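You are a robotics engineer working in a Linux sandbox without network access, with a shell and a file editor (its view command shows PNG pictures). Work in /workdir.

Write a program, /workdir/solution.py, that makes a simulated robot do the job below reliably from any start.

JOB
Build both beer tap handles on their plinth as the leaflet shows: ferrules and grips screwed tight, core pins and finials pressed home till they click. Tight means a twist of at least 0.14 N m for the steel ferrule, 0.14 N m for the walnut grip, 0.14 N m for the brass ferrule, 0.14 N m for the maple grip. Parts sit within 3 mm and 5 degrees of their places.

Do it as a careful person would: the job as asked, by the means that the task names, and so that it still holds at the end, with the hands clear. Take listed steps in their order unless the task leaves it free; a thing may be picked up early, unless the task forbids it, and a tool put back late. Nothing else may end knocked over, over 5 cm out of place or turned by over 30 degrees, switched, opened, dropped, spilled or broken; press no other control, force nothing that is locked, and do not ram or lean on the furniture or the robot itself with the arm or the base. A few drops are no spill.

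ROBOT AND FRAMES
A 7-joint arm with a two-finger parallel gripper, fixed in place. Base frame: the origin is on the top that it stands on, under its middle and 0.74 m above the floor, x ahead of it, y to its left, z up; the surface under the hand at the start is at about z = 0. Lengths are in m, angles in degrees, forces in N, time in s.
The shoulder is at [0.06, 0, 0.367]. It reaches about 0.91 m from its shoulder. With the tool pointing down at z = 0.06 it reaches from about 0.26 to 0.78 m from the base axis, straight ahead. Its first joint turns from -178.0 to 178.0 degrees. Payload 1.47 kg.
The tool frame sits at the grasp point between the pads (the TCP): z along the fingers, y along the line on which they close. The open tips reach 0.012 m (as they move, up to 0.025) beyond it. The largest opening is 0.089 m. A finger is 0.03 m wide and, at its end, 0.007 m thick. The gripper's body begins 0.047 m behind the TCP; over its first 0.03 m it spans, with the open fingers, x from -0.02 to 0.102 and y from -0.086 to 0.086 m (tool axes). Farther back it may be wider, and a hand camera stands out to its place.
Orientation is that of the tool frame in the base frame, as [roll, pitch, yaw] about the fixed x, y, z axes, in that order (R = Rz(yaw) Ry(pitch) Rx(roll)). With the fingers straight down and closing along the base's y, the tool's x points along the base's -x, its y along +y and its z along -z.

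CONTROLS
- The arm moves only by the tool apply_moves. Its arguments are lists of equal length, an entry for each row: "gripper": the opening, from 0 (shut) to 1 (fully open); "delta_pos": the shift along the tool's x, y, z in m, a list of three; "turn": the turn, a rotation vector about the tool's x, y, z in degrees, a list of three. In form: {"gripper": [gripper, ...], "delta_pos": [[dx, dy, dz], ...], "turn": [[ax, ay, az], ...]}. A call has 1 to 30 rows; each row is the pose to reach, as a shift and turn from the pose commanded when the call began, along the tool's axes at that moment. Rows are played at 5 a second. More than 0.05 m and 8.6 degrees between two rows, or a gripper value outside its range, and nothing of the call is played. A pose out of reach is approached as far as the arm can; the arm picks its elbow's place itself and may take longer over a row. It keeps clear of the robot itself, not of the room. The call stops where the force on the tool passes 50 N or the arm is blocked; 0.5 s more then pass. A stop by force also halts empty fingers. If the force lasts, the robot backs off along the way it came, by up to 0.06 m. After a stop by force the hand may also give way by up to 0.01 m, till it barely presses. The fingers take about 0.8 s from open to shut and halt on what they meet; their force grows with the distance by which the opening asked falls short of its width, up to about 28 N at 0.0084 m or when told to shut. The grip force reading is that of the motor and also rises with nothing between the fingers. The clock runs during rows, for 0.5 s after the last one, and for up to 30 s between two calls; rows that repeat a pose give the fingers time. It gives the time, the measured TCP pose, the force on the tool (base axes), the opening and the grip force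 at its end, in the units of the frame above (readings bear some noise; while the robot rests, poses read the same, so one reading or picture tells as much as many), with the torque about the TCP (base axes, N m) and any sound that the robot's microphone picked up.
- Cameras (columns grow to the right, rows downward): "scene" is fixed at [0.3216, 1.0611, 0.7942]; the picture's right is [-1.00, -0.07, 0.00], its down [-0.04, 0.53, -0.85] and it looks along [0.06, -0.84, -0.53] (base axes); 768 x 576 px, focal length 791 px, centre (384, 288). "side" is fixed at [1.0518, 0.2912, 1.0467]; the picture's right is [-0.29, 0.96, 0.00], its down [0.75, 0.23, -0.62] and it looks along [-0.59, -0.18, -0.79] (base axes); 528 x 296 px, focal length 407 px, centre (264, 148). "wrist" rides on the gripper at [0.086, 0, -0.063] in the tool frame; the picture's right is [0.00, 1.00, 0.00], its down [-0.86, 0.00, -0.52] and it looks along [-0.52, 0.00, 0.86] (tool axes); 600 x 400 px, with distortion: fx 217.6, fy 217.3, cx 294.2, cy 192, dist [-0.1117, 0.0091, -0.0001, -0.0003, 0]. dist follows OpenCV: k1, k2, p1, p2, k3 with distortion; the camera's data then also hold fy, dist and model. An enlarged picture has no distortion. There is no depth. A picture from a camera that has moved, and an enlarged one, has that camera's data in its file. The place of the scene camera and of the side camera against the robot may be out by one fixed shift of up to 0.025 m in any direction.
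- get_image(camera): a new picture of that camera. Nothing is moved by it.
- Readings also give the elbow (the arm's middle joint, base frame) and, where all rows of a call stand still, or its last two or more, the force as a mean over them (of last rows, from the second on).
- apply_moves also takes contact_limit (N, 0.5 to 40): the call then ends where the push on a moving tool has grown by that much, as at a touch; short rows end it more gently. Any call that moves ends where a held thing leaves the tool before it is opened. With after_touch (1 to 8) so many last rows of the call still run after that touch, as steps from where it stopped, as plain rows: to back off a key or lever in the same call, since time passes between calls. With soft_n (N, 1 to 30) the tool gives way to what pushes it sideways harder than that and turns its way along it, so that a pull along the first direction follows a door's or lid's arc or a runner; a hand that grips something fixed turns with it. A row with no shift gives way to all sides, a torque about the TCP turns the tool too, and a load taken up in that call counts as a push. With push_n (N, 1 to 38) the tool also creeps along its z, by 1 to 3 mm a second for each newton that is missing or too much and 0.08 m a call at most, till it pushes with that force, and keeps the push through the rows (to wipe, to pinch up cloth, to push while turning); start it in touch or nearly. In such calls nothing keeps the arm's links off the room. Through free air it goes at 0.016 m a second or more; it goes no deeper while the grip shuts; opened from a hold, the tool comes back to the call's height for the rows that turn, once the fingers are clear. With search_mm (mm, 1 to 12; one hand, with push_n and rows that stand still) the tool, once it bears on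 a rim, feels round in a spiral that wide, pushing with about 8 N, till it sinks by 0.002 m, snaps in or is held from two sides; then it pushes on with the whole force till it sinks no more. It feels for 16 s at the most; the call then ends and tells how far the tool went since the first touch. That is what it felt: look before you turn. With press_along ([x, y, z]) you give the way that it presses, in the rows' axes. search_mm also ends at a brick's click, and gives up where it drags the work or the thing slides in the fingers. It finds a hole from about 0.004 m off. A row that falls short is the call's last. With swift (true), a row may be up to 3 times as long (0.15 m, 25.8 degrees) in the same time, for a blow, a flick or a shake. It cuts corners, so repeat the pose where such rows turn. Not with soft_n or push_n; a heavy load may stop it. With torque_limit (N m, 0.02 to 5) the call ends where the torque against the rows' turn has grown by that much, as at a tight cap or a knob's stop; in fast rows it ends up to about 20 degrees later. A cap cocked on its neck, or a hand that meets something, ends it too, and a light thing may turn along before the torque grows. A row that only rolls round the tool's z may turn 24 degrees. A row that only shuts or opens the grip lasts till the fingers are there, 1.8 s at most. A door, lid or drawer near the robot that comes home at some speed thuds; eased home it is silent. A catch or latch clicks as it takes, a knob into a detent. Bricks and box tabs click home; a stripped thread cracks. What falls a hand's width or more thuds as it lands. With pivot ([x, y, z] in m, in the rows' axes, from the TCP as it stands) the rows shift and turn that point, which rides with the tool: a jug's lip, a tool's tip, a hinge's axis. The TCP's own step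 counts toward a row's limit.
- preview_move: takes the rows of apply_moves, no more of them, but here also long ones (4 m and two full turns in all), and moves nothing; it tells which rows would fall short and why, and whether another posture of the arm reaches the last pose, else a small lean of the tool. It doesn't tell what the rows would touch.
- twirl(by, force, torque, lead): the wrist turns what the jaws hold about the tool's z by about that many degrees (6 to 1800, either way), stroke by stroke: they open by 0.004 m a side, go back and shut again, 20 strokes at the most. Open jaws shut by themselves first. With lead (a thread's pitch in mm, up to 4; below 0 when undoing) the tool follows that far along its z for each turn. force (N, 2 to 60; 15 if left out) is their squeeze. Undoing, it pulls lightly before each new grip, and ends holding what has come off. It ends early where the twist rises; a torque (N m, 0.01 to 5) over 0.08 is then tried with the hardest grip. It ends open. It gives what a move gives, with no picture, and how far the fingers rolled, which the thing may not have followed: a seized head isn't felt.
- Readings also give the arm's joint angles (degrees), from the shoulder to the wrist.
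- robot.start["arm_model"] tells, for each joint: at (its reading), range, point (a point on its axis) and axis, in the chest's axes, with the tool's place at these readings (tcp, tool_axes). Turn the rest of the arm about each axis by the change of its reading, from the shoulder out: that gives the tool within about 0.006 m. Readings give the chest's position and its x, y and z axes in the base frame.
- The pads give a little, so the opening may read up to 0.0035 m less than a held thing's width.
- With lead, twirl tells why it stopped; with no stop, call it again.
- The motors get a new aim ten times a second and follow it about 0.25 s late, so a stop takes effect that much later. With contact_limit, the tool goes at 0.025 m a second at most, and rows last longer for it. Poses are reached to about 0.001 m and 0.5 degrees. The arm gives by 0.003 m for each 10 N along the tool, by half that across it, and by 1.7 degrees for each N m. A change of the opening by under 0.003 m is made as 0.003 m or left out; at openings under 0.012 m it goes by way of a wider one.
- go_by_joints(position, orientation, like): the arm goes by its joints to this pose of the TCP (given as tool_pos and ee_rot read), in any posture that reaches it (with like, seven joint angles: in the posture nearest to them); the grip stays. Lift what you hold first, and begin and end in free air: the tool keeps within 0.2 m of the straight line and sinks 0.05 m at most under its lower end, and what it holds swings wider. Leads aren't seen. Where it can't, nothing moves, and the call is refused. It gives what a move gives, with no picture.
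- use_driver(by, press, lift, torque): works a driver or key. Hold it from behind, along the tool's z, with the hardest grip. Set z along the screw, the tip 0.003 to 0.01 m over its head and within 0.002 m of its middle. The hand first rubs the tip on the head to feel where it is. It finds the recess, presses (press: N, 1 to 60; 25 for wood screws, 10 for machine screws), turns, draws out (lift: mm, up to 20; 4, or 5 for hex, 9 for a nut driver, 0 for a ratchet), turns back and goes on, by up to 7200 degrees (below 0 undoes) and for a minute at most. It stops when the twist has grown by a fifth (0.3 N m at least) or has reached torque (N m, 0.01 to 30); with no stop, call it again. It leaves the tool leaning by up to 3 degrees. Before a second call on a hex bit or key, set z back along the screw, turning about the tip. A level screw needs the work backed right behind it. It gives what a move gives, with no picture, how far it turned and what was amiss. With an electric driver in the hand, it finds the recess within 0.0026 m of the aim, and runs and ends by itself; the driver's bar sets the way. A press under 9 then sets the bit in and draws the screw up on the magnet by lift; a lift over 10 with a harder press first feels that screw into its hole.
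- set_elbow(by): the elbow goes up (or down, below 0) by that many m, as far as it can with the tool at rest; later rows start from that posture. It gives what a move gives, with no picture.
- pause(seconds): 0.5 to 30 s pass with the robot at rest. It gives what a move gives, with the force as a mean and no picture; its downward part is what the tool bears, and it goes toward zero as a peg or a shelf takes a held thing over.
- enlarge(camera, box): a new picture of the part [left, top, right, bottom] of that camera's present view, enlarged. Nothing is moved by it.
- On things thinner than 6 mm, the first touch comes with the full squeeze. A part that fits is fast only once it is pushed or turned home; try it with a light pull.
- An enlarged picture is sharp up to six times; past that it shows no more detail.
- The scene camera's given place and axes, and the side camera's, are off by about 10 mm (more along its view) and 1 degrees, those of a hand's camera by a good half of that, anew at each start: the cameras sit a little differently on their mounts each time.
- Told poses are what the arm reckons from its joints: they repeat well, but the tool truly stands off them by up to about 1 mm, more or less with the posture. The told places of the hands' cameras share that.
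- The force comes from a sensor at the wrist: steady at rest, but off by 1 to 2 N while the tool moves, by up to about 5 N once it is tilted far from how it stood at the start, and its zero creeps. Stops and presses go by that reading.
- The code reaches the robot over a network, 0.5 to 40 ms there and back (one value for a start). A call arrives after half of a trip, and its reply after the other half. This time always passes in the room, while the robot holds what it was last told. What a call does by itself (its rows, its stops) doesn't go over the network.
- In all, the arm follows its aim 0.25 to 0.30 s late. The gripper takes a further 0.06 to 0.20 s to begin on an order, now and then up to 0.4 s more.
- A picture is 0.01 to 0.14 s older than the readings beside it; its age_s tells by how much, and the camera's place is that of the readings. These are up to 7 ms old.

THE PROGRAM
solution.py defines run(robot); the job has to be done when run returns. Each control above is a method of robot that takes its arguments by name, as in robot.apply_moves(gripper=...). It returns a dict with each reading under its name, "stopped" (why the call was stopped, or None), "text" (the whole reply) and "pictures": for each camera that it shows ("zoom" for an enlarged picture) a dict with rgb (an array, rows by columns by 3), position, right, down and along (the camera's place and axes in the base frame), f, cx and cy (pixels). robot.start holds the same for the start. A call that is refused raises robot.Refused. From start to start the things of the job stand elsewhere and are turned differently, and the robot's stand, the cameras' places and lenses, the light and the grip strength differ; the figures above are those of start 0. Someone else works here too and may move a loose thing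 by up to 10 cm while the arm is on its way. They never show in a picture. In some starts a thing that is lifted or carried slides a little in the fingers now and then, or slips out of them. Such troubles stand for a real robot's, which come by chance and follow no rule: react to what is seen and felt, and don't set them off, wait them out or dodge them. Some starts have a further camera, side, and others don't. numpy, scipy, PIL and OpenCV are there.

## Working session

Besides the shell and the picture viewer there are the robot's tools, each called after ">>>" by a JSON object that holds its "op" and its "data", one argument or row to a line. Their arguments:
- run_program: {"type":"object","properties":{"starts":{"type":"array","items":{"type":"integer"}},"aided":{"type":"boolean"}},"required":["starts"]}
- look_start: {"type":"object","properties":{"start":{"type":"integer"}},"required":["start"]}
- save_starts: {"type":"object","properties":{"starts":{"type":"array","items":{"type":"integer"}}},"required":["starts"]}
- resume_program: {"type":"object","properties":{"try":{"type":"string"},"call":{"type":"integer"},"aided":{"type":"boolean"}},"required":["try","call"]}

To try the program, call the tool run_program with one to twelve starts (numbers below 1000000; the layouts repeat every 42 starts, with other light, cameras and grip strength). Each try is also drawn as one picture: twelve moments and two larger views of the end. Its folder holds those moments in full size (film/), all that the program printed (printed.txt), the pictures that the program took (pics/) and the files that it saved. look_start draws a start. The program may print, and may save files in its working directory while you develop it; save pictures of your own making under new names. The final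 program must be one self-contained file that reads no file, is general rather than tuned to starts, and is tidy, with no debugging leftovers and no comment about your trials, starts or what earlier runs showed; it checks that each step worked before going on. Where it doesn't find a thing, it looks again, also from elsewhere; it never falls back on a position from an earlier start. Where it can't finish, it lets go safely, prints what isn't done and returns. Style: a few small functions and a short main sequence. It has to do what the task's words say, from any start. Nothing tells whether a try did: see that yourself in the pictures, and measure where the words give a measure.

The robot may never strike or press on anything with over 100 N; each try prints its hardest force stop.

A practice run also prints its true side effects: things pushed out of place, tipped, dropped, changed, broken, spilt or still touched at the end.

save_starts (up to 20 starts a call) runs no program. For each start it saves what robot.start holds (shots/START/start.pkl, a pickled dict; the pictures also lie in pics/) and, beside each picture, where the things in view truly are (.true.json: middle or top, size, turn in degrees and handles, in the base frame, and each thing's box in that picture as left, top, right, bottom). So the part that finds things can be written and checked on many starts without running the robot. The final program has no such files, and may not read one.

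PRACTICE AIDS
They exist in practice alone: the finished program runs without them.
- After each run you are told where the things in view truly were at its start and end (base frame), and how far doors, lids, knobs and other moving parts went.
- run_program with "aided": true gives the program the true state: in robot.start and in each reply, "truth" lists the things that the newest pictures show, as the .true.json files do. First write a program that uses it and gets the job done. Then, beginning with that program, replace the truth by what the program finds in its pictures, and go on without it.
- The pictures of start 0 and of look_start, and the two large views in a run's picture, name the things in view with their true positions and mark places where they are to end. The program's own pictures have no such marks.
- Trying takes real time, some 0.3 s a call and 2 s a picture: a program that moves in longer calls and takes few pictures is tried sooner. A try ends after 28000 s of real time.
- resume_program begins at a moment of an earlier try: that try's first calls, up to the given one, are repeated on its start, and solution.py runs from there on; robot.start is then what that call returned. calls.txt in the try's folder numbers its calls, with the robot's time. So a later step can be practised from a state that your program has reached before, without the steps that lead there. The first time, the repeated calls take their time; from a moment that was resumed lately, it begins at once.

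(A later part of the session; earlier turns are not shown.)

```bash
cd /workdir && cat src/d_view.py dev/trace.py dev/mk.py dev/ev.py dev/lib.py
```

```text
# ---------------------------------------------------------------- pictures

class View:
    """An enlarged (distortion-free) picture of the hand camera; mount is the camera's error, shared by all views."""

    def __init__(self, picture, mount):
        axes = np.column_stack([picture["right"], picture["down"], picture["along"]])
        self.told_axes, self.told_eye = Rotation.from_matrix(axes).as_matrix(), np.array(picture["position"])
        self.mount, self.f = mount, picture["f"]
        self.middle = np.array([picture["cx"], picture["cy"]]) - 0.5
        self.size = np.array(picture["rgb"].shape[1::-1])
        red, green, blue = np.log(picture["rgb"].astype(np.float32) + 12).transpose(2, 0, 1)
        self.tones = cv2.GaussianBlur(np.dstack([(red + 2 * green + blue) / 4, red - green, blue - green]), (0, 0), 0.9)
        dx, dy = (cv2.Sobel(self.tones, cv2.CV_32F, *order) / 8 for order in ((1, 0), (0, 1)))
        power = np.sum(dx * dx + dy * dy, axis=2)
        self.faint = max(0.012, 2.5 * float(np.sqrt(np.median(power))))
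        doubled = np.dstack([np.sum(dx * dx - dy * dy, axis=2), 2 * np.sum(dx * dy, axis=2)])
        across = np.arctan2(doubled[..., 1], doubled[..., 0]) / 2
        step = np.dstack([np.cos(across), np.sin(across)])
        pixels = np.dstack(np.meshgrid(*map(np.arange, self.size)))
        crest = (power >= self.read(power, pixels + step)) & (power > self.read(power, pixels - step))
        self.crests = doubled * (crest / (power + self.faint ** 2))[..., None].astype(np.float32)
        self.blur, self.spread = None, None

    @property
    def axes(self):
        return self.told_axes @ Rotation.from_rotvec(self.mount[:3]).as_matrix()

    @property
    def eye(self):
        return self.told_eye + self.told_axes @ self.mount[3:]

    def project(self, points):
        local = (points - self.eye) @ self.axes
        return self.middle + self.f * local[..., :2] / np.maximum(local[..., 2:], 0.01)

    def pixel_size(self, point):
        return max((point - self.eye) @ self.axes[:, 2], 0.01) / self.f

    def shows(self, pixels, margin=2):
        return np.all((pixels > margin) & (pixels < self.size - 1 - margin), axis=-1)

    @staticmethod
    def read(image, pixels):
        flat = pixels.reshape(-1, 2).astype(np.float32)
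        flat = np.pad(flat, ((0, -len(flat) % 512), (0, 0))).reshape(-1, 512, 2)
        values = cv2.remap(image, flat, None, cv2.INTER_LINEAR)
        return values.reshape(-1, *image.shape[2:])[:pixels.size // 2].reshape(pixels.shape[:-1] + image.shape[2:])

    def edges(self, blur):
        """Edge directions as doubled angles, of length 1 on a clear edge and spread over blur pixels."""
        blur = max(1.0, round(2 * blur) / 2)
        if blur != self.blur:
            spread = cv2.GaussianBlur(self.crests, (0, 0), blur) * (2.5 * blur)
            self.blur, self.spread = blur, spread / np.maximum(cv2.magnitude(*cv2.split(spread)), 1)[..., None]
        return self.spread

    def outline(self, shape, rotation, place):
        """The shape's outline: points, their unit normals in the picture, and which lie on the silhouette."""
        point, tangent, outward = (v @ rotation.T for v in shape.outline((self.eye - place) @ rotation))
        pixel, along, out = self.project(place + point + MM * np.array([0 * point, tangent, outward]))
        normal = unit(along - pixel)[:, ::-1] * [1, -1]
        normal *= np.where(np.sum(normal * (out - pixel), axis=1) < 0, -1, 1)[:, None]
        return place + point, normal, outward.any(axis=1)

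    def edge_match(self, pixels, normals, blur):
        doubled = np.column_stack([normals[:, 0] ** 2 - normals[:, 1] ** 2, 2 * normals[:, 0] * normals[:, 1]])
        return np.einsum("...nk,nk->...n", self.read(self.edges(blur), pixels), doubled.astype(np.float32))

    def edge_offsets(self, pixels, normals, reach):
        """How far along each normal the likeliest edge lies, in pixels, and how clear it is."""
        steps = span(reach + 2, 1)
        lanes = np.array([-1.5, 0, 1.5])[:, None, None, None] * (normals[:, ::-1] * [1, -1])[:, None]
        tones = self.read(self.tones, pixels[:, None] + steps[:, None] * normals[:, None] + lanes).mean(0)
        slope = norm(tones[:, 2:] - tones[:, :-2], axis=2) / 2
        before, here, after = slope[:, :-2], slope[:, 1:-1], slope[:, 2:]
        offset = steps[2:-2] + (before - after) / np.minimum(2 * (before - 2 * here + after), -1e-9)
        clear = here / (here + 1.5 * self.faint) * ((here >= before) & (here > after) & (here > 0.4 * self.faint))
        best = np.arange(len(pixels)), np.argmax(clear * np.exp(-(steps[2:-2] / reach) ** 2), axis=1)
        return offset[best] * (clear[best] > 0), clear[best]


# ---------------------------------------------------------------- fitting shapes to pictures

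class Thing:
    """A shape at a pose; freedom holds, as rows, the turns and shifts that a fit may give it."""

    def __init__(self, name, shape, place, rotation, freedom=np.eye(6)):
        self.name, self.shape, self.place, self.rotation, self.freedom = name, shape, place, rotation, freedom
        self.score = self.evidence = 0.0

    @property
    def axis(self):
        return self.rotation[:, 2]

    def at(self, local):
        return self.place + local @ self.rotation.T

    def covers(self, points):
        return self.shape.inside((points - self.place) @ self.rotation)


ON_BENCH = np.eye(6)[[2, 3, 4]]


def edge_equations(thing, view, slip, reach):
    """Linear equations that draw the outline onto the edges; columns: thing's twist, mount's twist, view's slip."""
    points, normals, _ = view.outline(thing.shape, thing.rotation, thing.place)
    pixels, size = view.project(points) + slip * view.f, view.pixel_size(thing.place)
    reach = max(reach / size, 1.5)
    seen = view.shows(pixels, reach + 3)
    if seen.sum() < 10:
        return np.zeros((0, 14)), np.zeros(0)
    points, normals = points[seen], normals[seen]
    offset, clear = view.edge_offsets(pixels[seen], normals, reach)
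    local = (points - view.eye) @ view.axes
    pull = np.column_stack([normals, -np.sum(normals * local[:, :2], axis=1) / local[:, 2]]) / local[:, 2:]
    world = pull @ view.axes.T
    rows = np.hstack([np.cross(points - thing.place, world), world, -np.cross(local, pull), -pull, normals]) * view.f
    weight = np.sqrt(clear / (1 + (3 * offset / reach) ** 2)) / max(reach, 2)
    return rows * weight[:, None], offset * weight


def best_slip(thing, view, reach):
    """The shift of the whole outline, up to reach (m), that lays it best on the picture's edges."""
    points, normals, _ = view.outline(thing.shape, thing.rotation, thing.place)
    size = view.pixel_size(thing.place)
    shifts = grid(*[span(reach, reach / 12)] * 2) / size
    match = view.edge_match(view.project(points[::2]) + shifts[:, None], normals[::2], reach / 12 / size)
    return shifts[match.sum(1).argmax()] / view.f


def fit(things, views, reaches, calibrate=False, astray=0):
    """Move the things (and, if asked, the camera's mount) till their outlines lie on the pictures' edges.

    With astray, each picture may at first show the first thing that far (m) from where it is expected.
    """
    starts = np.cumsum([6 + 2 * len(views)] + [len(thing.freedom) for thing in things])
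    slips = np.array([best_slip(things[0], view, astray) if astray else (0.0, 0.0) for view in views])
    mount = views[0].mount
    prior = np.r_[np.array([0.01, 0.01, 0.01, 0.007, 0.007, 0.012]) * (1 if calibrate else 1e-5), np.full(slips.size, 0.0015)] ** -2
    for reach in reaches:
        matrix = np.diag(np.r_[prior, np.concatenate([t.freedom ** 2 @ ([20] * 3 + [2e4] * 3) for t in things])])
        target = np.r_[-prior * np.r_[mount * calibrate, slips.ravel()], np.zeros(starts[-1] - starts[0])]
        for (i, thing), (k, view) in itertools.product(enumerate(things), enumerate(views)):
            rows, offsets = edge_equations(thing, view, slips[k], reach * MM)
            rows = np.hstack([rows[:, :6] @ thing.freedom.T, rows[:, 6:]])
            columns = np.r_[starts[i]:starts[i + 1], 0:6, 6 + 2 * k, 7 + 2 * k]
            matrix[np.ix_(columns, columns)] += rows.T @ rows
            target[columns] += rows.T @ offsets
        step = np.linalg.solve(matrix, target)
        mount += step[:6] * calibrate
        slips += step[6:starts[0]].reshape(-1, 2)
        for i, thing in enumerate(things):
            twist = step[starts[i]:starts[i + 1]] @ thing.freedom
            thing.rotation = Rotation.from_rotvec(twist[:3]).as_matrix() @ thing.rotation
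            thing.place = thing.place + twist[3:]
    for thing in things:
        match = np.concatenate([outline_match(thing, *pair) for pair in zip(views, slips)] + [[0]])
        thing.score, thing.evidence = match.mean(), np.sum(match - 0.3) / len(views)
    return slips


def outline_match(thing, view, slip):
    points, normals, _ = view.outline(thing.shape, thing.rotation, thing.place)
    pixels = view.project(points) + slip * view.f
    return view.edge_match(pixels, normals, 0.5 * MM / view.pixel_size(thing.place))[view.shows(pixels)]


def search(shape, views, rotations, places, blur, samples=60):
    """How well the outline matches the pictures' edges, for each rotation (rows) and place to rest on (columns)."""
    middle = places.mean(0)
    total, count = np.zeros((2, len(rotations), len(places)))
    for view, (i, rotation) in itertools.product(views, enumerate(rotations)):
        points, normals, _ = view.outline(shape, rotation, middle + shape.rest(rotation) * Z)
        some = np.linspace(0, len(points) - 1, samples).astype(int)
        pixels = view.project(points[some] - middle + places[:, None])
        total[i] += view.edge_match(pixels, normals[some], blur / view.pixel_size(middle)).sum(1)
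        count[i] += view.shows(pixels).sum(1)
    return total / (count + samples / 4)


# ---- dev only: log calls and pictures
import pickle, time, os, sys, traceback
_LOG=open('log.txt','w'); _EV=open('events.txt','w'); _TRUTH={}; _N=[0]; _T0=time.process_time(); _JOB=[None]; _CLK=[0]
_TN={'steel pin':'steel core pin','brass pin':'brass core pin','barrel':'wooden barrel','hop cone':'wooden hop cone'}
np.set_printoptions(precision=4,suppress=True,linewidth=200)
def say(*a): print(*a,file=_LOG,flush=True)
def ev(*a): say('##',*a); print(_N[0],*a,file=_EV,flush=True)
def _stack():
    f,o=sys._getframe(2),[]
    while f:
        if f.f_code.co_name in _NAMES: o.append(f.f_code.co_name)
        f=f.f_back
    return o
_NAMES={'find_plinth','calibrate','survey_views','inspect','still_there','look_in_hand','seen_on_handle','close_on','take','set_down','seat','screw','press','let_go','regrip','look','turned_ball','final_check','drag','tighten','centre'}
class Spy:
    def __init__(s,r): s.r=r; s.start=r.start; s.Refused=r.Refused; s.note(r.start); s.last=r.start
    def note(s,r):
        for t in r.get('truth') or []: _TRUTH[t['name']]=t
    def __getattr__(s,c):
        def f(**k):
            _N[0]+=1; st=_stack(); tag='/'.join(x for x in st[::-1] if x!='look' or c!='enlarge')
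            try: r=getattr(s.r,c)(**k)
            except s.Refused as e: (say if c=='go_by_joints' else ev)(tag,c,'REFUSED',str(e)[:150]); raise
            s.note(r)
            extra=[l for l in r['text'].split('\n') if l.split(':')[0] not in("joints allow a turn about the tool's z of",'stops so far','mean force','clock','tool_pos','ee_rot','force','ft_torque','grip_width','grasp_force','joint angles','elbow','chest position','chest axes') and not l.startswith('truth')]
            extra=' ; '.join(extra).replace('the force on the tool changed by as much as was asked','contact').split('; the commanded')[0][:300]
            if c=='enlarge':
                j=_JOB[0]; pic=r['pictures']['zoom']
                rec=dict(tag=tag,n=_N[0],pic=dict(pic,rgb=cv2.imencode('.png',pic['rgb'])[1]),state={a:b for a,b in s.last.items() if a in('tool_pos','ee_rot','grip_width')},truth=r.get('truth'),mount=j.arm.mount.copy(),things={n:(t.place,t.rotation) for n,t in j.things.items()},held=j.held and (j.held.name,j.held.place,j.held.rotation),mounted=list(j.mounted),grey=j.grey,studs=j.studs)
                with open('pics.pkl','ab') as fh: pickle.dump(rec,fh)
                say(_N[0],'enlarge',tag)
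            elif c=='preview_move':
                if r.get('would fall short'): say(_N[0],tag,'PREVIEW',r['would fall short'][:200])
            else:
                s.last=r; _CLK[0]=r['clock']
                say(_N[0],tag,c.replace('apply_moves','mv%d'%len(k.get('gripper',[]))),{a:b for a,b in k.items() if a not in('gripper','delta_pos','turn','press_along','position','like','orientation')} or '','t',r['clock'],r['tool_pos'],r['ee_rot'],'F',r['force'],'Tz',r['ft_torque'][2],'q',np.round(r['joint angles']).astype(int).tolist(),'w',r['grip_width'],'|',extra)
                if 'passed its limit' in extra or 'blocked' in extra or 'thud' in extra or 'crack' in extra or 'left' in extra or 'leant' in extra or 'search_mm' in k or ('short' in extra and 'look' not in st): ev('  !',tag,c,'search' if 'search_mm' in k else '',extra[:170])
            return r
        return f
def _err(t):
    u=_TRUTH.get(_TN.get(t.name,t.name))
    return f"{t.name} at {np.round(t.place*1000,1)} tilt {angle(t.axis,Z):.0f} sc {t.score:.2f} m {getattr(t,'merit',0):.2f}"+(f" err {np.round((t.place-u['centre'])*1000,1)} tt {u['tilt']}" if u else '')
def _wrap(name,show):
    g=globals()
    if name not in g: return
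    f=g[name]
    def w(*a,**k):
        try: r=f(*a,**k)
        except Trouble as e: ev('TROUBLE in',name,e); raise
        s=show(r,*a,**k)
        if s: ev(s)
        return r
    g[name]=w
def _route(r,job,*a):
    if isinstance(r.choice,Hold):
        h=r.choice; p,R=r.poses[1]
        return f'grasp {h.held.name} cost {r.cost:.1f} fits {int(h.fits)} pitch {pitch_of(h.held):.0f} w {h.width*1000:.0f}+{(h.opening-h.width)*1000:.0f} tilt {np.degrees(np.arcsin(R[2,0])):.0f} side {np.degrees(np.arcsin(R[2,1])):.0f} roll {lean_and_roll(p,R)[1]:.0f} in hand {np.round(h.held.place*1000)}'
_wrap('inspect',lambda r,job,n,spot:f'inspect {n}: '+_err(r))
_wrap('enter',_route)
_wrap('still_there',lambda r,job,t:None if r else 'NOT still there '+t.name)
_wrap('close_on',lambda r,job,p,h:None)
_wrap('take_stock',lambda r,job,*a:f'stock taken t={_CLK[0]} missing {[n for n in PARTS if n not in job.things]}')
_wrap('tell_studs',lambda r,job,v:f'studs {job.studs} mount {job.arm.mount}')
_wrap('set_down',lambda r,job:f'set down {job.left_at and list(job.left_at.values())[-1]} tool {job.arm.state["ee_rot"]}')
_wrap('seat',lambda r,job,p:f'seated {p.name} foot {foot_of(job.arm,job.held)*1000:.1f}')
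_wrap('turned_ball',lambda r,job,b:f'ball axis {np.round(r.axis,2)} heading {heading(r.axis):.0f} '+_err(r)+f" yaw {_TRUTH.get(r.name,{}).get('yaw')}")
_wrap('screw',lambda r,job,p:f'screwed z {job.arm.place[2]*1000:.1f}')
_wrap('push_down',lambda r,job,p,h:f'pushed foot {foot_of(job.arm,h)*1000:.1f} clicks {job.arm.clicks}'+('' if job.arm.clicks else ' NOT'))
_wrap('press',lambda *a:None)
_wrap('drag',lambda r,job,t:f'DRAGGED NOT graspable {_err(t)} to {job.left_at[t.name]}')
_wrap('seen_on_handle',lambda r,job,p:'NOT seen on handle' if r is None else f'on handle off {np.round((r.place-on_axis(job,p,p.home))*1000,1)} '+_err(r))
_wrap('mount',lambda r,job,p:f'DONE {p.name} t={_CLK[0]}')
_Job=Job
def Job(robot): _JOB[0]=_Job(robot); return _JOB[0]
_run=run
def run(robot):
    _mode=_MODES.get(str(robot.start['tool_pos']))
    if _mode: ev('MODE',_mode); exec('_'+_mode)
    try: _run(Spy(robot))
    except Exception: ev('CRASH',traceback.format_exc()); print('CRASH')
    import resource; ev('END mem',resource.getrusage(0).ru_maxrss//1000,'cpu',round(time.process_time()-_T0),'t',_CLK[0])

_MODES={}#MODES
def _ball():
    def m(job,part):
        if part.name!='steel finial': return
        rng=np.random.default_rng(1)
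        for k in range(14):
            try:
                fits=take(job,part.name)
                sd=setting_down
                if fits:
                    t=rng.choice([35,50,65,65]); globals()['setting_down']=lambda h,w:(0,t,0.019); ev('tilting',t)
                try: set_down(job)
                finally: globals()['setting_down']=sd
            except Trouble as e: free_hand(job,part)
    globals()['mount']=m
def _drop(*names):
    eh=enter_handle; left=list(names)
    def e(job,part,held,feet):
        if job.held is not None and part.name in left:
            left.remove(part.name); a=job.arm; rng=np.random.default_rng(len(left)+_N[0])
            go_to(job,[raised((a.place+rng.uniform(.1,.7)*(job.studs[part.handle]-a.place)*[1,1,0],a.rotation),.17 if part.shape is not PIN else .23)])
            ev('DROPPING',part.name,a.place); a.grip(a.width+.01); a.grip(0); raise Trouble('dropped on purpose')
        return eh(job,part,held,feet)
    globals()['enter_handle']=e
def _top():
    pd=push_down
    def p(job,part,held):
        if job.held is None: pd(job,part,held)
    globals()['push_down']=p
def _drags():
    def m(job,part):
        a=job.arm
        if part.name=='steel ferrule':
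            for tgt in ([20,28,0,149,-72,-49,3],[-20,20,0,130,10,60,-20]):
                q=np.array([-2,-9,-46,154,132,-40,124.]); a.move(*raised(a.pose,.3))
                for w in (np.array([-70,-20,0,150,0,50,0.]),q): ev('MODE swing in',a.swing(tool_pose(w),w),a.joints)
                w=np.array(tgt,float); w[1]-=25; ev('MODE swing out',tool_pose(w)[0],a.swing(tool_pose(w),w),a.joints)
        if 'pin' in part.name: return
        try:
            t=find(job,part.name); drag(job,t); u=find(job,part.name); ev('DRAG result',part.name,np.round((u.place-t.place)*1000),'tilt',round(angle(u.axis,Z)),'axis',np.round(t.axis,2))
        except Trouble as e: ev('TROUBLE',e)
    globals()['mount']=m
import sys,glob,pickle,ast
modes={str(pickle.load(open(f'/workdir/shots/{a.split("=")[0]}/start.pkl','rb'))['tool_pos']):a.split('=',1)[1] for a in sys.argv[1:]}
s=''.join(open(f).read() for f in sorted(glob.glob('/workdir/src/[a-z]_*.py')))+open('/workdir/dev/trace.py').read().replace('{}#MODES',repr(modes))
ast.parse(s); open('/workdir/solution.py','w').write(s); print(len(s.split('\n')),modes)
import sys,glob,re
"anomalies of a batch"
for f in sorted(glob.glob(f'/workdir/runs/{sys.argv[1]}_start*/events.txt'),key=lambda f:int(re.search(r'start(\d+)',f)[1])):
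    if sys.argv[2:] and re.search(r'start(\d+)',f)[1] not in sys.argv[2:]: continue
    L=open(f).read().split('\n'); print('==',f.split('/')[-2],'done',sum(' DONE ' in l for l in L),'grasps',sum(' grasp ' in l for l in L),'searches',sum(' search ' in l for l in L),L[-2][:60]); k=0
    for l in L:
        l=re.sub(r'; hardest press[^;]*','',re.sub(r' +',' ',l))
        m=re.search(r'on handle off \[(.*?)\].* m (\S+)',l)
        odd=m and (max(abs(float(x)) for x in m[1].split())>1.6 or float(m[2])<.5)
        m=re.search(r'inspect.* tilt (\d+) .* m (\S+) err \[(.*?)\] tt (\d+)',l)
        odd=odd or m and float(m[2])>.4 and (max(abs(float(x)) for x in m[3].split())>3.5 or min(abs(int(m[1])-int(m[4])),abs(180-int(m[1])-int(m[4])))>12) and 'finial:' not in l
        if odd or re.search(r'TROUBLE|NOT|CRASH|Error|MODE|DROP|! (?!seat apply_moves search)|missing \[.+\]|REFUSED|File ',l):
            k+=1
            if k<=int(__import__('os').environ.get('N',14)): print('  ',l[:175])
    if k>14: print('   ...',k)
import sys,glob,os; sys.path[:0]=['/workdir','/workdir/dev']
exec(compile(''.join(open(f).read() for f in sorted(glob.glob('/workdir/src/[a-z]_*.py'))),'/workdir/v/all.py','exec'))
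open('/workdir/v/all.py','w').write(''.join(open(f).read() for f in sorted(glob.glob('/workdir/src/[a-z]_*.py'))))
from data import load,pics
from mont import mont
import pickle,time
np.set_printoptions(precision=4,suppress=True,linewidth=200)
def mkviews(L,mount,tags):
    V=[]
    for l in L:
        if l['tag'] in tags and 'dist' not in l['pic']:
            v=View(l['pic'],mount); v.rgb=l['pic']['rgb']; v.l=l; V.append(v)
    return V
def draw(v,things,slip=np.zeros(2),s=2,crop=None,txt=''):
    im=cv2.resize(v.rgb[...,::-1],None,fx=s,fy=s,interpolation=cv2.INTER_CUBIC)
    for t in things:
        p,n,sil=v.outline(t.shape,t.rotation,t.place)
        for (x,y),q in zip((v.project(p)+slip*v.f+.5)*s-.5,sil):
            if abs(x)<1e4 and abs(y)<1e4: cv2.circle(im,(int(x*8),int(y*8)),8 if s>1.2 else 4,(0,255,0) if q else (255,0,255),-1,cv2.LINE_AA,3)
    if crop:
        c=(v.project(things[0].place)+.5)*s; h=crop/v.pixel_size(things[0].place)*s
        im=cv2.warpAffine(im,np.array([[200/h,0,200-c[0]*200/h],[0,200/h,200-c[1]*200/h]]),(400,400))
    cv2.putText(im,txt,(4,16),0,.55,(0,255,255),1,cv2.LINE_AA)
    return im
RUNS=['013_start5','015_start15','015_start27']+[f'016_start{i}' for i in (0,1,6,7,13,21,28,29)]
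def state(run): return pickle.load(open(f'/workdir/runs/{run}/state.pkl','rb'))
SH={'steel ferrule':FERRULE,'brass ferrule':FERRULE,'walnut grip':GRIP,'maple grip':GRIP,'steel core pin':PIN,'brass core pin':PIN,'red collar':WIDE_COLLAR,'black collar':WIDE_COLLAR,'white collar':SLIM_COLLAR,'blue collar':SLIM_COLLAR,'wooden barrel':BARREL,'wooden hop cone':HOP_CONE,'steel finial':BALL,'brass finial':ACORN}

TN={'steel pin':'steel core pin','brass pin':'brass core pin','barrel':'wooden barrel','hop cone':'wooden hop cone'}
tn=lambda n:TN.get(n,n)
class FakeJob(Job):
    def __init__(s,things):
        s.held=None; s.grey=np.zeros(3); s.built=[]
        sh={'stand':STAND,'plinth':PLINTH,'steel rack':RACK,'brass rack':RACK,'leaflet':LEAFLET,'leaflet foot':LEAFLET_FOOT}
        s.things={n:Thing(n,sh[n] if n in sh else PARTS[n].shape,*v) for n,v in things.items()}
```

```bash
cd /workdir && cat runs/024_start6/events.txt | cut -c1-190 | sed -n '1,200p'
```

```text
16 studs {'brass': array([ 0.2357, -0.1264,  0.    ]), 'steel': array([ 0.3095, -0.0531,  0.    ])} mount [-0.0042  0.0103 -0.0065 -0.0066 -0.001  -0.0028]
62 inspect steel pin: steel pin at [481.4  54.2  62. ] tilt 0 sc 0.47 m 0.61 err [-0.6 -0.8 -1. ] tt 0
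68 inspect brass pin: brass pin at [ 155.4 -321.4   60.6] tilt 0 sc 0.42 m 0.56 err [-1.6 -0.4 -2.4] tt 0
76 inspect red collar: red collar at [384.6 -22.    5.2] tilt 0 sc 0.79 m 0.76 err [-0.4  0.  -0.8] tt 0
82 inspect blue collar: blue collar at [ 336.2 -110.2    4.6] tilt 0 sc 0.79 m 0.78 err [-0.8 -0.2 -1.4] tt 0
90 inspect hop cone: hop cone at [ 252.4 -226.8   20.3] tilt 0 sc 0.61 m 0.59 err [-0.6 -0.8 -0.7] tt 0
97 inspect barrel: barrel at [511.1 160.6  21.1] tilt 0 sc 0.75 m 0.75 err [ 0.1 -0.4  0.1] tt 0
103 inspect walnut grip: walnut grip at [541.6  21.1  14.9] tilt 85 sc 0.75 m 0.71 err [-0.4 -0.9 -1.1] tt 85
109 inspect brass finial: brass finial at [ 121.1 -359.6   29.9] tilt 0 sc 0.75 m 0.74 err [-1.9 -0.6 -0.1] tt 0
117 inspect brass ferrule: brass ferrule at [190.3 -15.6  11.6] tilt 89 sc 0.63 m 0.62 err [-0.7  0.4 -1.4] tt 90
123 inspect maple grip: maple grip at [ 395.1 -126.    16.1] tilt 85 sc 0.77 m 0.76 err [ 0.1 -0.   0.1] tt 85
129 inspect black collar: black collar at [  90.2 -305.3   18.6] tilt 0 sc 0.73 m 0.73 err [-1.8 -0.3 -0.4] tt 3
135 inspect white collar: white collar at [261.   30.9   4.5] tilt 0 sc 0.73 m 0.73 err [-0.   0.9 -1.5] tt 0
142 inspect steel finial: steel finial at [498.2 -25.6  16.1] tilt 0 sc 0.51 m 0.50 err [ 0.2 -0.6  1.1] tt 113
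148 inspect steel ferrule: steel ferrule at [232.7 114.7  12.4] tilt 90 sc 0.37 m 0.32 err [-0.3  0.7 -0.6] tt 90
154 inspect steel ferrule: steel ferrule at [232.8 114.6  12. ] tilt 89 sc 0.46 m 0.41 err [-0.2  0.6 -1. ] tt 90
154 stock taken t=263.6 missing []
157 grasp steel ferrule cost 2.9 fits 0 pitch 68 w 26+16 tilt -22 side 0 roll -66 in hand [ 4.  0. 20.]
169 set down [0.3377 0.3551 0.0198] tool [-179.9, -54.8, 82.0]
175 inspect steel ferrule: steel ferrule at [337.  349.7  17.9] tilt 0 sc 0.59 m 0.54 err [ 1.   0.7 -1.1] tt 0
178 grasp steel ferrule cost 0.4 fits 1 pitch 0 w 26+16 tilt 0 side 0 roll -4 in hand [ 0.  0. 11.]
189   ! seat apply_moves search the tool went since the first touch: [0.0003, -0.0004, -0.0057] ; stopped in row 2: it sank and bears again, or is held from two sides
191 seated steel ferrule foot 28.6
201 screwed z 53.1
209 on handle off [ 0.2 -0.5 -0.1] steel ferrule at [309.7 -53.6  42.3] tilt 0 sc 0.70 m 0.68 err [-0.3 -0.6 -0.7] tt 0
209 DONE steel ferrule t=413.6
212 grasp brass ferrule cost 3.1 fits 0 pitch 68 w 26+16 tilt -22 side 0 roll -33 in hand [ 4.  0. 20.]
227 set down [0.3377 0.3558 0.0198] tool [-179.9, -55.1, 81.9]
234 inspect brass ferrule: brass ferrule at [336.  347.2  17.2] tilt 0 sc 0.69 m 0.59 err [ 1.   0.2 -1.8] tt 0
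237 grasp brass ferrule cost 0.4 fits 1 pitch 0 w 26+16 tilt 0 side 0 roll -4 in hand [ 0.  0. 11.]
249 seated brass ferrule foot 29.1
259 screwed z 53.4
269 on handle off [ 0.5 -0.4 -0.6] brass ferrule at [ 236.2 -126.8   41.8] tilt 0 sc 0.69 m 0.67 err [-0.8  0.2 -1.2] tt 0
269 DONE brass ferrule t=572.4
272 grasp walnut grip cost 3.9 fits 0 pitch 60 w 34+8 tilt -24 side 12 roll -150 in hand [-16.   0.  31.]
287 set down [0.4869 0.3334 0.025 ] tool [179.5, -59.9, -21.6]
293 inspect walnut grip: walnut grip at [486.8 333.9  31.6] tilt 0 sc 0.77 m 0.73 err [ 0.8 -0.1  0.6] tt 0
296 grasp walnut grip cost 0.2 fits 1 pitch 0 w 34+16 tilt 0 side 0 roll -2 in hand [ 0.  0. 30.]
308 seated walnut grip foot 54.3
318 screwed z 110.9
326 on handle off [ 0.   0.2 -0.5] walnut grip at [309.5 -52.9  78.5] tilt 0 sc 0.79 m 0.70 err [-0.5  0.1 -0.5] tt 0
326 DONE walnut grip t=763.4
329 grasp maple grip cost 3.1 fits 0 pitch 68 w 34+16 tilt -17 side -12 roll -79 in hand [-10.   0.  26.]
341 set down [0.359  0.3764 0.025 ] tool [-179.9, -64.9, -8.8]
347 inspect maple grip: maple grip at [357.6 376.4  30.6] tilt 0 sc 0.78 m 0.76 err [-0.4  0.4 -0.4] tt 0
350 grasp maple grip cost 0.2 fits 1 pitch 0 w 34+16 tilt 0 side 0 roll -4 in hand [ 0.  0. 30.]
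365 seated maple grip foot 53.7
375 screwed z 109.0
385 on handle off [ 0.3 -0.1  0.1] maple grip at [ 236.  -126.5   79.1] tilt 0 sc 0.69 m 0.64 err [-1.   0.5  0.1] tt 0
385 DONE maple grip t=956.5
388 grasp steel pin cost 0.2 fits 1 pitch 0 w 10+16 tilt 0 side 0 roll 5 in hand [ 0.  0. 47.]
400 seated steel pin foot 97.8
412 pushed foot 91.4 clicks 1
421 on handle off [-1.1  0.  -1.9] steel pin at [308.4 -53.1 139.1] tilt 0 sc 0.36 m 0.50 err [-1.6 -0.1 -1.9] tt 1
421 DONE steel pin t=996.3
424 grasp brass pin cost 0.2 fits 1 pitch 0 w 10+16 tilt 0 side 0 roll 1 in hand [ 0.  0. 47.]
507 TROUBLE in enter no way to get the hand there
507 TROUBLE in seat no way to get the hand there
516 set down [0.3377 0.3552 0.0237] tool [179.5, -64.9, -67.5]
522 NOT seen on handle
528 inspect brass pin: brass pin at [335.6 359.5   3.8] tilt 90 sc 0.44 m 0.22 err [ 1.6  0.5 -1.2] tt 90
575 inspect brass pin: brass pin at [ 162.  -339.5    9.2] tilt 91 sc 0.33 m -0.21 err [-172.  -698.5    4.2] tt 90
581 inspect brass pin: brass pin at [487.2  33.7  10.1] tilt 94 sc 0.34 m -0.22 err [ 153.2 -325.3    5.1] tt 90
589 inspect brass pin: brass pin at [ 268.  -157.7   20.5] tilt 73 sc 0.37 m -0.50 err [ -66.  -516.7   15.5] tt 90
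595 inspect brass pin: brass pin at [335.7 359.3   3.4] tilt 92 sc 0.45 m 0.24 err [ 1.7  0.3 -1.6] tt 90
601 inspect brass pin: brass pin at [334.  -79.3   3.1] tilt 90 sc 0.38 m -0.13 err [  -0.  -438.3   -1.9] tt 90
607 inspect brass pin: brass pin at [505.8  34.4  20.3] tilt 87 sc 0.31 m -0.72 err [ 171.8 -324.6   15.3] tt 90
615 inspect brass pin: brass pin at [ 271.6 -153.7   20.4] tilt 73 sc 0.35 m -0.54 err [ -62.4 -512.7   15.4] tt 90
623 inspect brass pin: brass pin at [ 281.4 -150.     1.8] tilt 88 sc 0.39 m -0.62 err [ -52.6 -509.    -3.2] tt 90
623 stock taken t=1277.8 missing ['brass pin']
682 inspect brass pin: brass pin at [ 171.9 -330.5   10.1] tilt 86 sc 0.27 m -0.28 err [-162.1 -689.5    5.1] tt 90
688 inspect brass pin: brass pin at [493.9  35.2  19.7] tilt 68 sc 0.31 m -0.36 err [ 159.9 -323.8   14.7] tt 90
696 inspect brass pin: brass pin at [ 284.5 -150.4   17.2] tilt 68 sc 0.40 m -0.64 err [ -49.5 -509.4   12.2] tt 90
704 inspect brass pin: brass pin at [ 283.6 -142.6   20.7] tilt 93 sc 0.39 m -0.44 err [ -50.4 -501.6   15.7] tt 90
710 inspect brass pin: brass pin at [340.5 -86.6  22.6] tilt 92 sc 0.33 m -0.42 err [   6.5 -445.6   17.6] tt 90
716 inspect brass pin: brass pin at [509.   28.2  42.3] tilt 44 sc 0.32 m -0.69 err [ 175.  -330.8   37.3] tt 90
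722 inspect brass pin: brass pin at [ 193.4 -325.2   21.8] tilt 69 sc 0.35 m -0.55 err [-140.6 -684.2   16.8] tt 90
728 inspect brass pin: brass pin at [ 192.  -326.5   24.8] tilt 71 sc 0.28 m -0.64 err [-142.  -685.5   19.8] tt 90
728 stock taken t=1443.2 missing ['brass pin']
736 NOT seen on handle
782 inspect brass pin: brass pin at [ 161.4 -339.9   10.4] tilt 86 sc 0.29 m -0.23 err [-172.6 -698.9    5.4] tt 90
788 inspect brass pin: brass pin at [494.8  36.1  23.6] tilt 69 sc 0.32 m -0.27 err [ 160.8 -322.9   18.6] tt 90
796 inspect brass pin: brass pin at [ 279.6 -151.3    6.9] tilt 90 sc 0.38 m -0.62 err [ -54.4 -510.3    1.9] tt 90
802 inspect brass pin: brass pin at [335.8 359.1   3.8] tilt 91 sc 0.43 m 0.22 err [ 1.8  0.1 -1.2] tt 90
808 inspect brass pin: brass pin at [335.8 360.1   4.8] tilt 88 sc 0.47 m 0.24 err [ 1.8  1.1 -0.2] tt 90
814 inspect brass pin: brass pin at [491.6  22.1  17.6] tilt 87 sc 0.31 m -0.69 err [ 157.6 -336.9   12.6] tt 90
820 inspect brass pin: brass pin at [ 282.  -146.1    4.1] tilt 95 sc 0.35 m -0.66 err [ -52.  -505.1   -0.9] tt 90
826 inspect brass pin: brass pin at [335.2 -92.1  21.8] tilt 90 sc 0.39 m -0.43 err [   1.2 -451.1   16.8] tt 90
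826 stock taken t=1596.6 missing ['brass pin']
887 inspect brass pin: brass pin at [ 173.1 -329.    10.3] tilt 86 sc 0.29 m -0.27 err [-160.9 -688.     5.3] tt 90
893 inspect brass pin: brass pin at [498.1  41.1  21.9] tilt 70 sc 0.33 m -0.29 err [ 164.1 -317.9   16.9] tt 90
901 inspect brass pin: brass pin at [ 280.9 -151.5    2.8] tilt 91 sc 0.43 m -0.56 err [ -53.1 -510.5   -2.2] tt 90
907 inspect brass pin: brass pin at [ 324.4 -101.7   19.6] tilt 90 sc 0.37 m -0.31 err [  -9.6 -460.7   14.6] tt 90
915 inspect brass pin: brass pin at [ 268.9 -155.5   18.8] tilt 90 sc 0.44 m -0.17 err [ -65.1 -514.5   13.8] tt 90
921 inspect brass pin: brass pin at [500.4  35.1   1. ] tilt 92 sc 0.37 m -0.60 err [ 166.4 -323.9   -4. ] tt 90
927 inspect brass pin: brass pin at [ 165.4 -344.7   48.3] tilt 23 sc 0.28 m -0.40 err [-168.6 -703.7   43.3] tt 90
935 inspect brass pin: brass pin at [ 281.5 -150.     2.1] tilt 92 sc 0.41 m -0.60 err [ -52.5 -509.    -2.9] tt 90
935 stock taken t=1771.4 missing ['brass pin']
946 NOT seen on handle
992 inspect brass pin: brass pin at [ 155.9 -324.1   46.8] tilt 24 sc 0.30 m -0.16 err [-178.1 -683.1   41.8] tt 90
998 inspect brass pin: brass pin at [491.5  36.6   9.7] tilt 93 sc 0.29 m -0.32 err [ 157.5 -322.4    4.7] tt 90
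1006 inspect brass pin: brass pin at [ 272.8 -152.6   21.3] tilt 69 sc 0.29 m -0.49 err [ -61.2 -511.6   16.3] tt 90
1012 inspect brass pin: brass pin at [335.5 360.2   2.9] tilt 90 sc 0.44 m 0.22 err [ 1.5  1.2 -2.1] tt 90
1018 inspect brass pin: brass pin at [335.9 359.5   4.1] tilt 89 sc 0.43 m 0.21 err [ 1.9  0.5 -0.9] tt 90
1024 inspect brass pin: brass pin at [512.8  44.   18.3] tilt 87 sc 0.32 m -0.70 err [ 178.8 -315.    13.3] tt 90
1030 inspect brass pin: brass pin at [ 273.6 -151.7   19.6] tilt 70 sc 0.30 m -0.31 err [ -60.4 -510.7   14.6] tt 90
1036 inspect brass pin: brass pin at [335.8 -91.6  21.7] tilt 90 sc 0.37 m -0.44 err [   1.8 -450.6   16.7] tt 90
1036 stock taken t=1926.4 missing ['brass pin']
1096 inspect brass pin: brass pin at [ 161.  -340.4   10.6] tilt 94 sc 0.30 m -0.22 err [-173.  -699.4    5.6] tt 90
1102 inspect brass pin: brass pin at [497.6  36.6  33.3] tilt 46 sc 0.31 m -0.30 err [ 163.6 -322.4   28.3] tt 90
1110 inspect brass pin: brass pin at [ 281.1 -151.3    6.8] tilt 97 sc 0.37 m -0.64 err [ -52.9 -510.3    1.8] tt 90
1116 inspect brass pin: brass pin at [332.8 -78.9  -1.3] tilt 89 sc 0.38 m -0.11 err [  -1.2 -437.9   -6.3] tt 90
1123 inspect brass pin: brass pin at [495.6  31.   36.2] tilt 46 sc 0.31 m -0.27 err [ 161.6 -328.    31.2] tt 90
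1130 inspect brass pin: brass pin at [ 192.7 -325.5   22.4] tilt 71 sc 0.36 m -0.55 err [-141.3 -684.5   17.4] tt 90
1136 inspect brass pin: brass pin at [ 191.5 -327.5   26.2] tilt 70 sc 0.28 m -0.64 err [-142.5 -686.5   21.2] tt 90
1144 inspect brass pin: brass pin at [ 281.4 -150.1    2. ] tilt 89 sc 0.43 m -0.56 err [ -52.6 -509.1   -3. ] tt 90
1144 stock taken t=2088.5 missing ['brass pin']
1155 NOT seen on handle
1201 inspect brass pin: brass pin at [ 162.  -339.6    8.2] tilt 90 sc 0.35 m -0.19 err [-172.  -698.6    3.2] tt 90
1207 inspect brass pin: brass pin at [499.8  39.9  32.6] tilt 46 sc 0.33 m -0.31 err [ 165.8 -319.1   27.6] tt 90
1215 inspect brass pin: brass pin at [ 282.5 -146.7    5.1] tilt 94 sc 0.28 m -0.73 err [ -51.5 -505.7    0.1] tt 90
1221 inspect brass pin: brass pin at [335.6 359.9   4. ] tilt 90 sc 0.44 m 0.22 err [ 1.6  0.9 -1. ] tt 90
1227 inspect brass pin: brass pin at [ 281.3 -145.9    1.9] tilt 91 sc 0.44 m -0.59 err [ -52.7 -504.9   -3.1] tt 90
1233 inspect brass pin: brass pin at [498.8  35.1  34.8] tilt 47 sc 0.31 m -0.30 err [ 164.8 -323.9   29.8] tt 90
1239 inspect brass pin: brass pin at [338.7 -86.2  18.1] tilt 91 sc 0.36 m -0.23 err [   4.7 -445.2   13.1] tt 90
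1247 inspect brass pin: brass pin at [ 279.4 -147.6    1.5] tilt 90 sc 0.46 m -0.58 err [ -54.6 -506.6   -3.5] tt 90
1247 stock taken t=2257.4 missing ['brass pin']
1315 inspect brass pin: brass pin at [ 173.  -329.6    9.9] tilt 86 sc 0.28 m -0.28 err [-161.  -688.6    4.9] tt 90
1321 inspect brass pin: brass pin at [497.4  36.3  34.1] tilt 46 sc 0.31 m -0.28 err [ 163.4 -322.7   29.1] tt 90
1329 inspect brass pin: brass pin at [ 280.3 -151.3    1.9] tilt 88 sc 0.43 m -0.57 err [ -53.7 -510.3   -3.1] tt 90
1335 inspect brass pin: brass pin at [509.7  44.2   2.3] tilt 86 sc 0.41 m -0.58 err [ 175.7 -314.8   -2.7] tt 90
1341 inspect brass pin: brass pin at [ 283.8 -142.1   20.9] tilt 91 sc 0.40 m -0.38 err [ -50.2 -501.1   15.9] tt 90
1347 inspect brass pin: brass pin at [ 190.2 -328.9   11.3] tilt 93 sc 0.26 m -0.68 err [-143.8 -687.9    6.3] tt 90
1357 inspect brass pin: brass pin at [ 279.2 -147.6    3. ] tilt 92 sc 0.42 m -0.62 err [ -54.8 -506.6   -2. ] tt 90
1363 inspect brass pin: brass pin at [ 165.2 -344.4   47.6] tilt 23 sc 0.29 m -0.38 err [-168.8 -703.4   42.6] tt 90
1363 stock taken t=2422.7 missing ['brass pin']
1373 NOT seen on handle
1419 inspect brass pin: brass pin at [ 161.7 -339.7    8.8] tilt 92 sc 0.27 m -0.26 err [-172.3 -698.7    3.8] tt 90
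1425 inspect brass pin: brass pin at [498.5  41.4  21.2] tilt 71 sc 0.34 m -0.29 err [ 164.5 -317.6   16.2] tt 90
1433 inspect brass pin: brass pin at [ 276.9 -149.3    0.2] tilt 88 sc 0.45 m -0.57 err [ -57.1 -508.3   -4.8] tt 90
1439 inspect brass pin: brass pin at [334.7 359.7   2.8] tilt 91 sc 0.43 m 0.22 err [ 0.7  0.7 -2.2] tt 90
1445 inspect brass pin: brass pin at [337.5 360.7   5.2] tilt 93 sc 0.49 m 0.27 err [3.5 1.7 0.2] tt 90
1451 inspect brass pin: brass pin at [ 280.2 -147.1    3.1] tilt 92 sc 0.44 m -0.56 err [ -53.8 -506.1   -1.9] tt 90
1457 inspect brass pin: brass pin at [495.4  28.9  38.9] tilt 46 sc 0.31 m -0.30 err [ 161.4 -330.1   33.9] tt 90
1463 inspect brass pin: brass pin at [334.5 -79.6   4.3] tilt 89 sc 0.42 m -0.11 err [   0.5 -438.6   -0.7] tt 90
1463 stock taken t=2577.0 missing []
1466 grasp brass pin cost 4.3 fits 1 pitch 82 w 10+16 tilt -4 side 0 roll -115 in hand [-35.   0.  26.]
1483   ! seat apply_moves search the tool went since the first touch: [-0.0022, -0.0038, -0.0072] ; stopped in row 2: it sank and bears again, or is held from two sides
1485 seated brass pin foot 101.2
1568 TROUBLE in enter no way to get the hand there
1578 on handle off [1.3 0.5 9.1] brass pin at [ 237.  -125.9  150.1] tilt 0 sc 0.54 m 0.68 err [-1.   0.1 -1.9] tt 179
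1604 pushed foot 91.2 clicks 1
1615 on handle off [ 0.7 -0.8 -0.9] brass pin at [ 236.4 -127.2  140.1] tilt 0 sc 0.48 m 0.63 err [-0.6 -0.2 -1.9] tt 179
1615 DONE brass pin t=2760.3
1618 grasp red collar cost 1.0 fits 1 pitch 0 w 36+16 tilt 0 side 0 roll 16 in hand [-4.  0. 22.]
1629   ! seat apply_moves search the tool went since the first touch: [-0.0007, 0.0019, 0.0001] ; stopped in row 2: it sank and bears again, or is held from two sides
1631 seated red collar foot 119.9
1640 on handle off [-0.5  0.3 -0.8] red collar at [309.  -52.8 115.2] tilt 0 sc 0.70 m 0.68 err [-1.   0.2 -0.8] tt 0
1640 DONE red collar t=2804.6
1642 grasp black collar cost 1.1 fits 1 pitch 0 w 36+16 tilt 0 side 0 roll 12 in hand [ 0.  0. 25.]
1721 TROUBLE in enter no way to get the hand there
1721 TROUBLE in seat no way to get the hand there
1730 set down [0.3372 0.3556 0.0062] tool [-179.7, -0.1, 52.1]
1736 NOT seen on handle
1742 inspect black collar: black collar at [336.8 357.4   5.1] tilt 0 sc 0.73 m 0.72 err [-0.2  0.4 -0.9] tt 0
1745 grasp black collar cost 0.8 fits 1 pitch 0 w 36+16 tilt 0 side 0 roll -4 in hand [ 0.  0. 22.]
1759   ! seat apply_moves search the tool went since the first touch: [0.0001, -0.0012, -0.0003] ; stopped in row 2: it sank and bears again, or is held from two sides
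1761 seated black collar foot 119.5
1773 on handle off [-0.1 -0.  -0.8] black collar at [ 235.6 -126.4  115.2] tilt 0 sc 0.57 m 0.55 err [-1.4 -0.4 -0.8] tt 0
1773 DONE black collar t=2973.9
1776 grasp barrel cost 0.2 fits 1 pitch 0 w 40+16 tilt 0 side 0 roll 28 in hand [ 0.  0. 11.]
1788 seated barrel foot 122.9
1797 on handle off [-0.4  0.6 -0.3] barrel at [309.1 -52.5 142.7] tilt 0 sc 0.71 m 0.70 err [-0.9  0.5 -0.3] tt 0
1797 DONE barrel t=3010.8
1800 grasp hop cone cost 0.2 fits 1 pitch 0 w 41+16 tilt 0 side 0 roll 2 in hand [0. 0. 9.]
1814 seated hop cone foot 122.2
1856 on handle off [-0.4  0.5 -0.2] hop cone at [ 235.3 -126.   142.8] tilt 0 sc 0.54 m 0.44 err [-0.7  0.  -0.2] tt 0
1856 DONE hop cone t=3052.1
1859 grasp white collar cost 0.9 fits 1 pitch 0 w 32+16 tilt 0 side 0 roll 3 in hand [ 0.  0. 23.]
1871 seated white collar foot 163.6
1879 on handle off [-1.3  0.2 -0.8] white collar at [308.2 -52.9 169.2] tilt 0 sc 0.68 m 0.64 err [-0.8  0.1 -0.8] tt 0
1879 DONE white collar t=3085.5
1882 grasp blue collar cost 2.4 fits 1 pitch -15 w 32+16 tilt -15 side 0 roll -26 in hand [ 1.  0. 25.]
1888 TROUBLE in close_on the fingers did not get it
1898 NOT seen on handle
1904 inspect blue collar: blue collar at [ 316.4 -122.4   18.4] tilt 69 sc 0.37 m -0.39 err [-20.6  71.6  12.4] tt 0
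1953 inspect blue collar: blue collar at [ 335.3 -194.2    5.1] tilt 0 sc 0.81 m 0.80 err [-1.7 -0.2 -0.9] tt 0
1953 stock taken t=3194.8 missing []
1956 grasp blue collar cost 0.8 fits 1 pitch 0 w 32+16 tilt 0 side 0 roll 47 in hand [ 0.  0. 23.]
1969   ! seat apply_moves search the tool went since the first touch: [0.0029, -0.0006, -0.0012]
1971 seated blue collar foot 163.0
1982 on handle off [-0.1 -1.  -0.3] blue collar at [ 235.7 -127.4  169.7] tilt 0 sc 0.75 m 0.65 err [-1.3 -0.4 -0.3] tt 0
1982 DONE blue collar t=3249.9
1992 ball axis [-0.69 -0.61 -0.39] heading -139 steel finial at [497.2 -25.7  14.8] tilt 113 sc 0.64 m 0.00 err [-0.8 -0.7 -0.2] tt 113 yaw 131.0
1995 grasp steel finial cost 3.5 fits 0 pitch 82 w 29+16 tilt -31 side 0 roll -134 in hand [-0.  0. 22.]
2011 set down [0.6134 0.2062 0.0162] tool [-179.9, -65.2, -9.4]
2017 inspect steel finial: steel finial at [609.5 207.4  13.7] tilt 0 sc 0.43 m 0.43 err [ 0.5 -0.6 -1.3] tt 0
2027 ball axis [0. 0. 1.] heading 0 steel finial at [609.  207.8  13.8] tilt 0 sc 0.49 m 0.00 err [-0.  -0.2 -1.2] tt 0 yaw -99.0
2030 grasp steel finial cost 0.4 fits 1 pitch 0 w 29+16 tilt 0 side 0 roll 3 in hand [ 0.  0. 16.]
2041   ! seat apply_moves search the tool went since the first touch: [0.0053, 0.0011, 0.0001]
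```

View /workdir/start0/pics/000_scene.png

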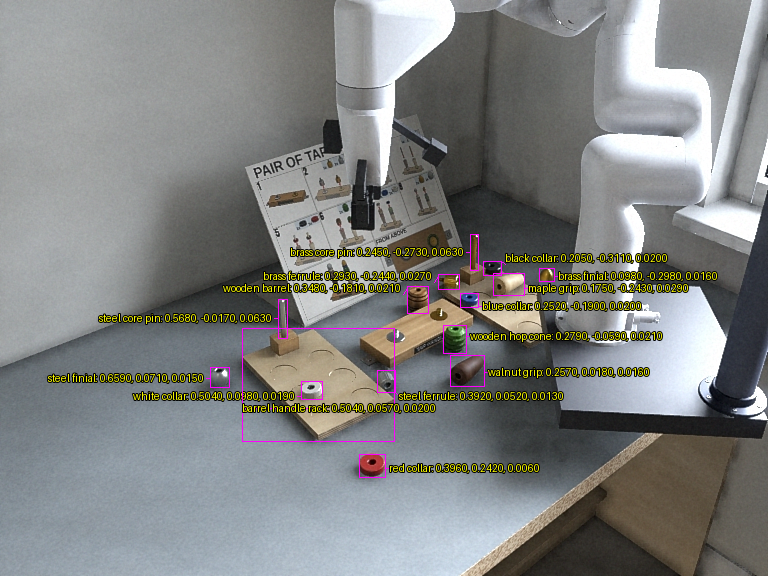

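```bash
cd /workdir && cat runs/024_start6/events.txt | cut -c1-190 | sed -n '200,260p'; echo; awk '$1>=2040 && $1<=2200' runs/024_start6/log.txt | grep -v '^##' | grep -v enlarge | cut -c1-230 | sed -n '1,5p'
```

```text
2041   ! seat apply_moves search the tool went since the first touch: [0.0053, 0.0011, 0.0001]
2043 seated steel finial foot 177.4
2057 pushed foot 175.9 clicks 1
2065 on handle off [-0.7  0.1 -0.8] steel finial at [308.8 -53.  189.8] tilt 0 sc 0.78 m 0.77 err [-1.2 -0.  -1.2] tt 0
2065 DONE steel finial t=3383.0
2068 grasp brass finial cost 1.0 fits 1 pitch 0 w 28+16 tilt 0 side 0 roll -28 in hand [ 0.  0. 13.]
2082 seated brass finial foot 178.8
2100 pushed foot 172.2 clicks 0 NOT
2134 pushed foot 176.1 clicks 0 NOT
2134 TROUBLE in press it did not click
2144 on handle off [-1.   0.6 -0.4] brass finial at [ 234.7 -125.8  191.6] tilt 0 sc 0.75 m 0.74 err [-0.3  0.2 -0.4] tt 0
2178 pushed foot 172.7 clicks 0 NOT
2210 pushed foot 176.2 clicks 0 NOT
2210 TROUBLE in press it did not click
2220 on handle off [-0.2  1.8  0. ] brass finial at [ 235.5 -124.7  192. ] tilt 0 sc 0.73 m 0.71 err [-0.5  0.3  0. ] tt 0
2254 pushed foot 172.7 clicks 0 NOT
2288 pushed foot 176.2 clicks 0 NOT
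2288 TROUBLE in press it did not click
2300 on handle off [-1.2  1.6 -0.3] brass finial at [ 234.5 -124.9  191.7] tilt 0 sc 0.69 m 0.68 err [-0.5  0.1 -0.3] tt 0
2331 pushed foot 172.8 clicks 0 NOT
2363 pushed foot 176.0 clicks 0 NOT
2363 TROUBLE in press it did not click
2373 on handle off [-1.2 -0.2 -0.6] brass finial at [ 234.5 -126.6  191.4] tilt 0 sc 0.75 m 0.74 err [-0.5  0.4 -0.6] tt 1
2406 pushed foot 173.2 clicks 0 NOT
2439 pushed foot 176.0 clicks 0 NOT
2439 TROUBLE in press it did not click
2449 on handle off [-0.5  1.2 -0.1] brass finial at [ 235.2 -125.2  191.9] tilt 0 sc 0.77 m 0.75 err [-0.8  0.8 -0.1] tt 0
2478 pushed foot 172.3 clicks 0 NOT
2512 pushed foot 176.2 clicks 0 NOT
2512 TROUBLE in press it did not click
2522 on handle off [-1.2  1.2 -0.9] brass finial at [ 234.5 -125.2  191.1] tilt 0 sc 0.76 m 0.74 err [-0.5 -0.2 -0.9] tt 0
2555 pushed foot 172.4 clicks 0 NOT
2588 pushed foot 176.1 clicks 0 NOT
2588 TROUBLE in press it did not click
2598 on handle off [-0.6  1.2 -0.2] brass finial at [ 235.1 -125.2  191.8] tilt 0 sc 0.73 m 0.72 err [-0.9 -0.2 -0.2] tt 0
2631 pushed foot 172.7 clicks 0 NOT
2663 pushed foot 176.0 clicks 0 NOT
2663 TROUBLE in press it did not click
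2673 on handle off [-0.8  0.  -0.8] brass finial at [ 235.  -126.4  191.2] tilt 0 sc 0.76 m 0.75 err [-0.   0.6 -0.8] tt 0
2673 TROUBLE in mount the brass finial could not be fitted
2674 END mem 434 cpu 808 t 3935.5

2040 seat mv16 {'contact_limit': 3} t 3344.2 [0.31, -0.0534, 0.2183] [-179.8, 0.2, -12.1] F [0.0, -0.3, -1.4] Tz 0.01 q [-12, -35, 0, 167, 0, 48, 0] w 0.0288 | stopped in row 15: contact
2041 seat mv2 {'push_n': 4, 'search_mm': 5} t 3362.6 [0.3159, -0.0525, 0.2083] [-179.9, 0.5, -12.1] F [-2.6, -0.5, 4.4] Tz 0.01 q [-11, -32, 0, 167, 0, 45, 0] w 0.0288 | the tool went since the first touch: [0.0053, 0.0011, 0.0001
2042 seat mv1  t 3363.4 [0.311, -0.053, 0.2083] [-179.9, -0.3, -11.6] F [0.5, -0.2, 2.3] Tz 0.0 q [-12, -34, -1, 168, 0, 45, 0] w 0.0288 | 
2043 seat mv1 {'contact_limit': 4} t 3364.2 [0.3094, -0.0527, 0.2082] [-179.9, -0.4, -12.1] F [1.1, -0.2, 0.5] Tz 0.01 q [-12, -34, 0, 169, 0, 45, 0] w 0.0288 | 
2044 press mv1  t 3364.9 [0.3107, -0.0535, 0.2082] [-179.9, 0.3, -12.1] F [0.0, 0.1, 2.3] Tz 0.01 q [-12, -33, -1, 168, 0, 46, 0] w 0.0288 | 
```

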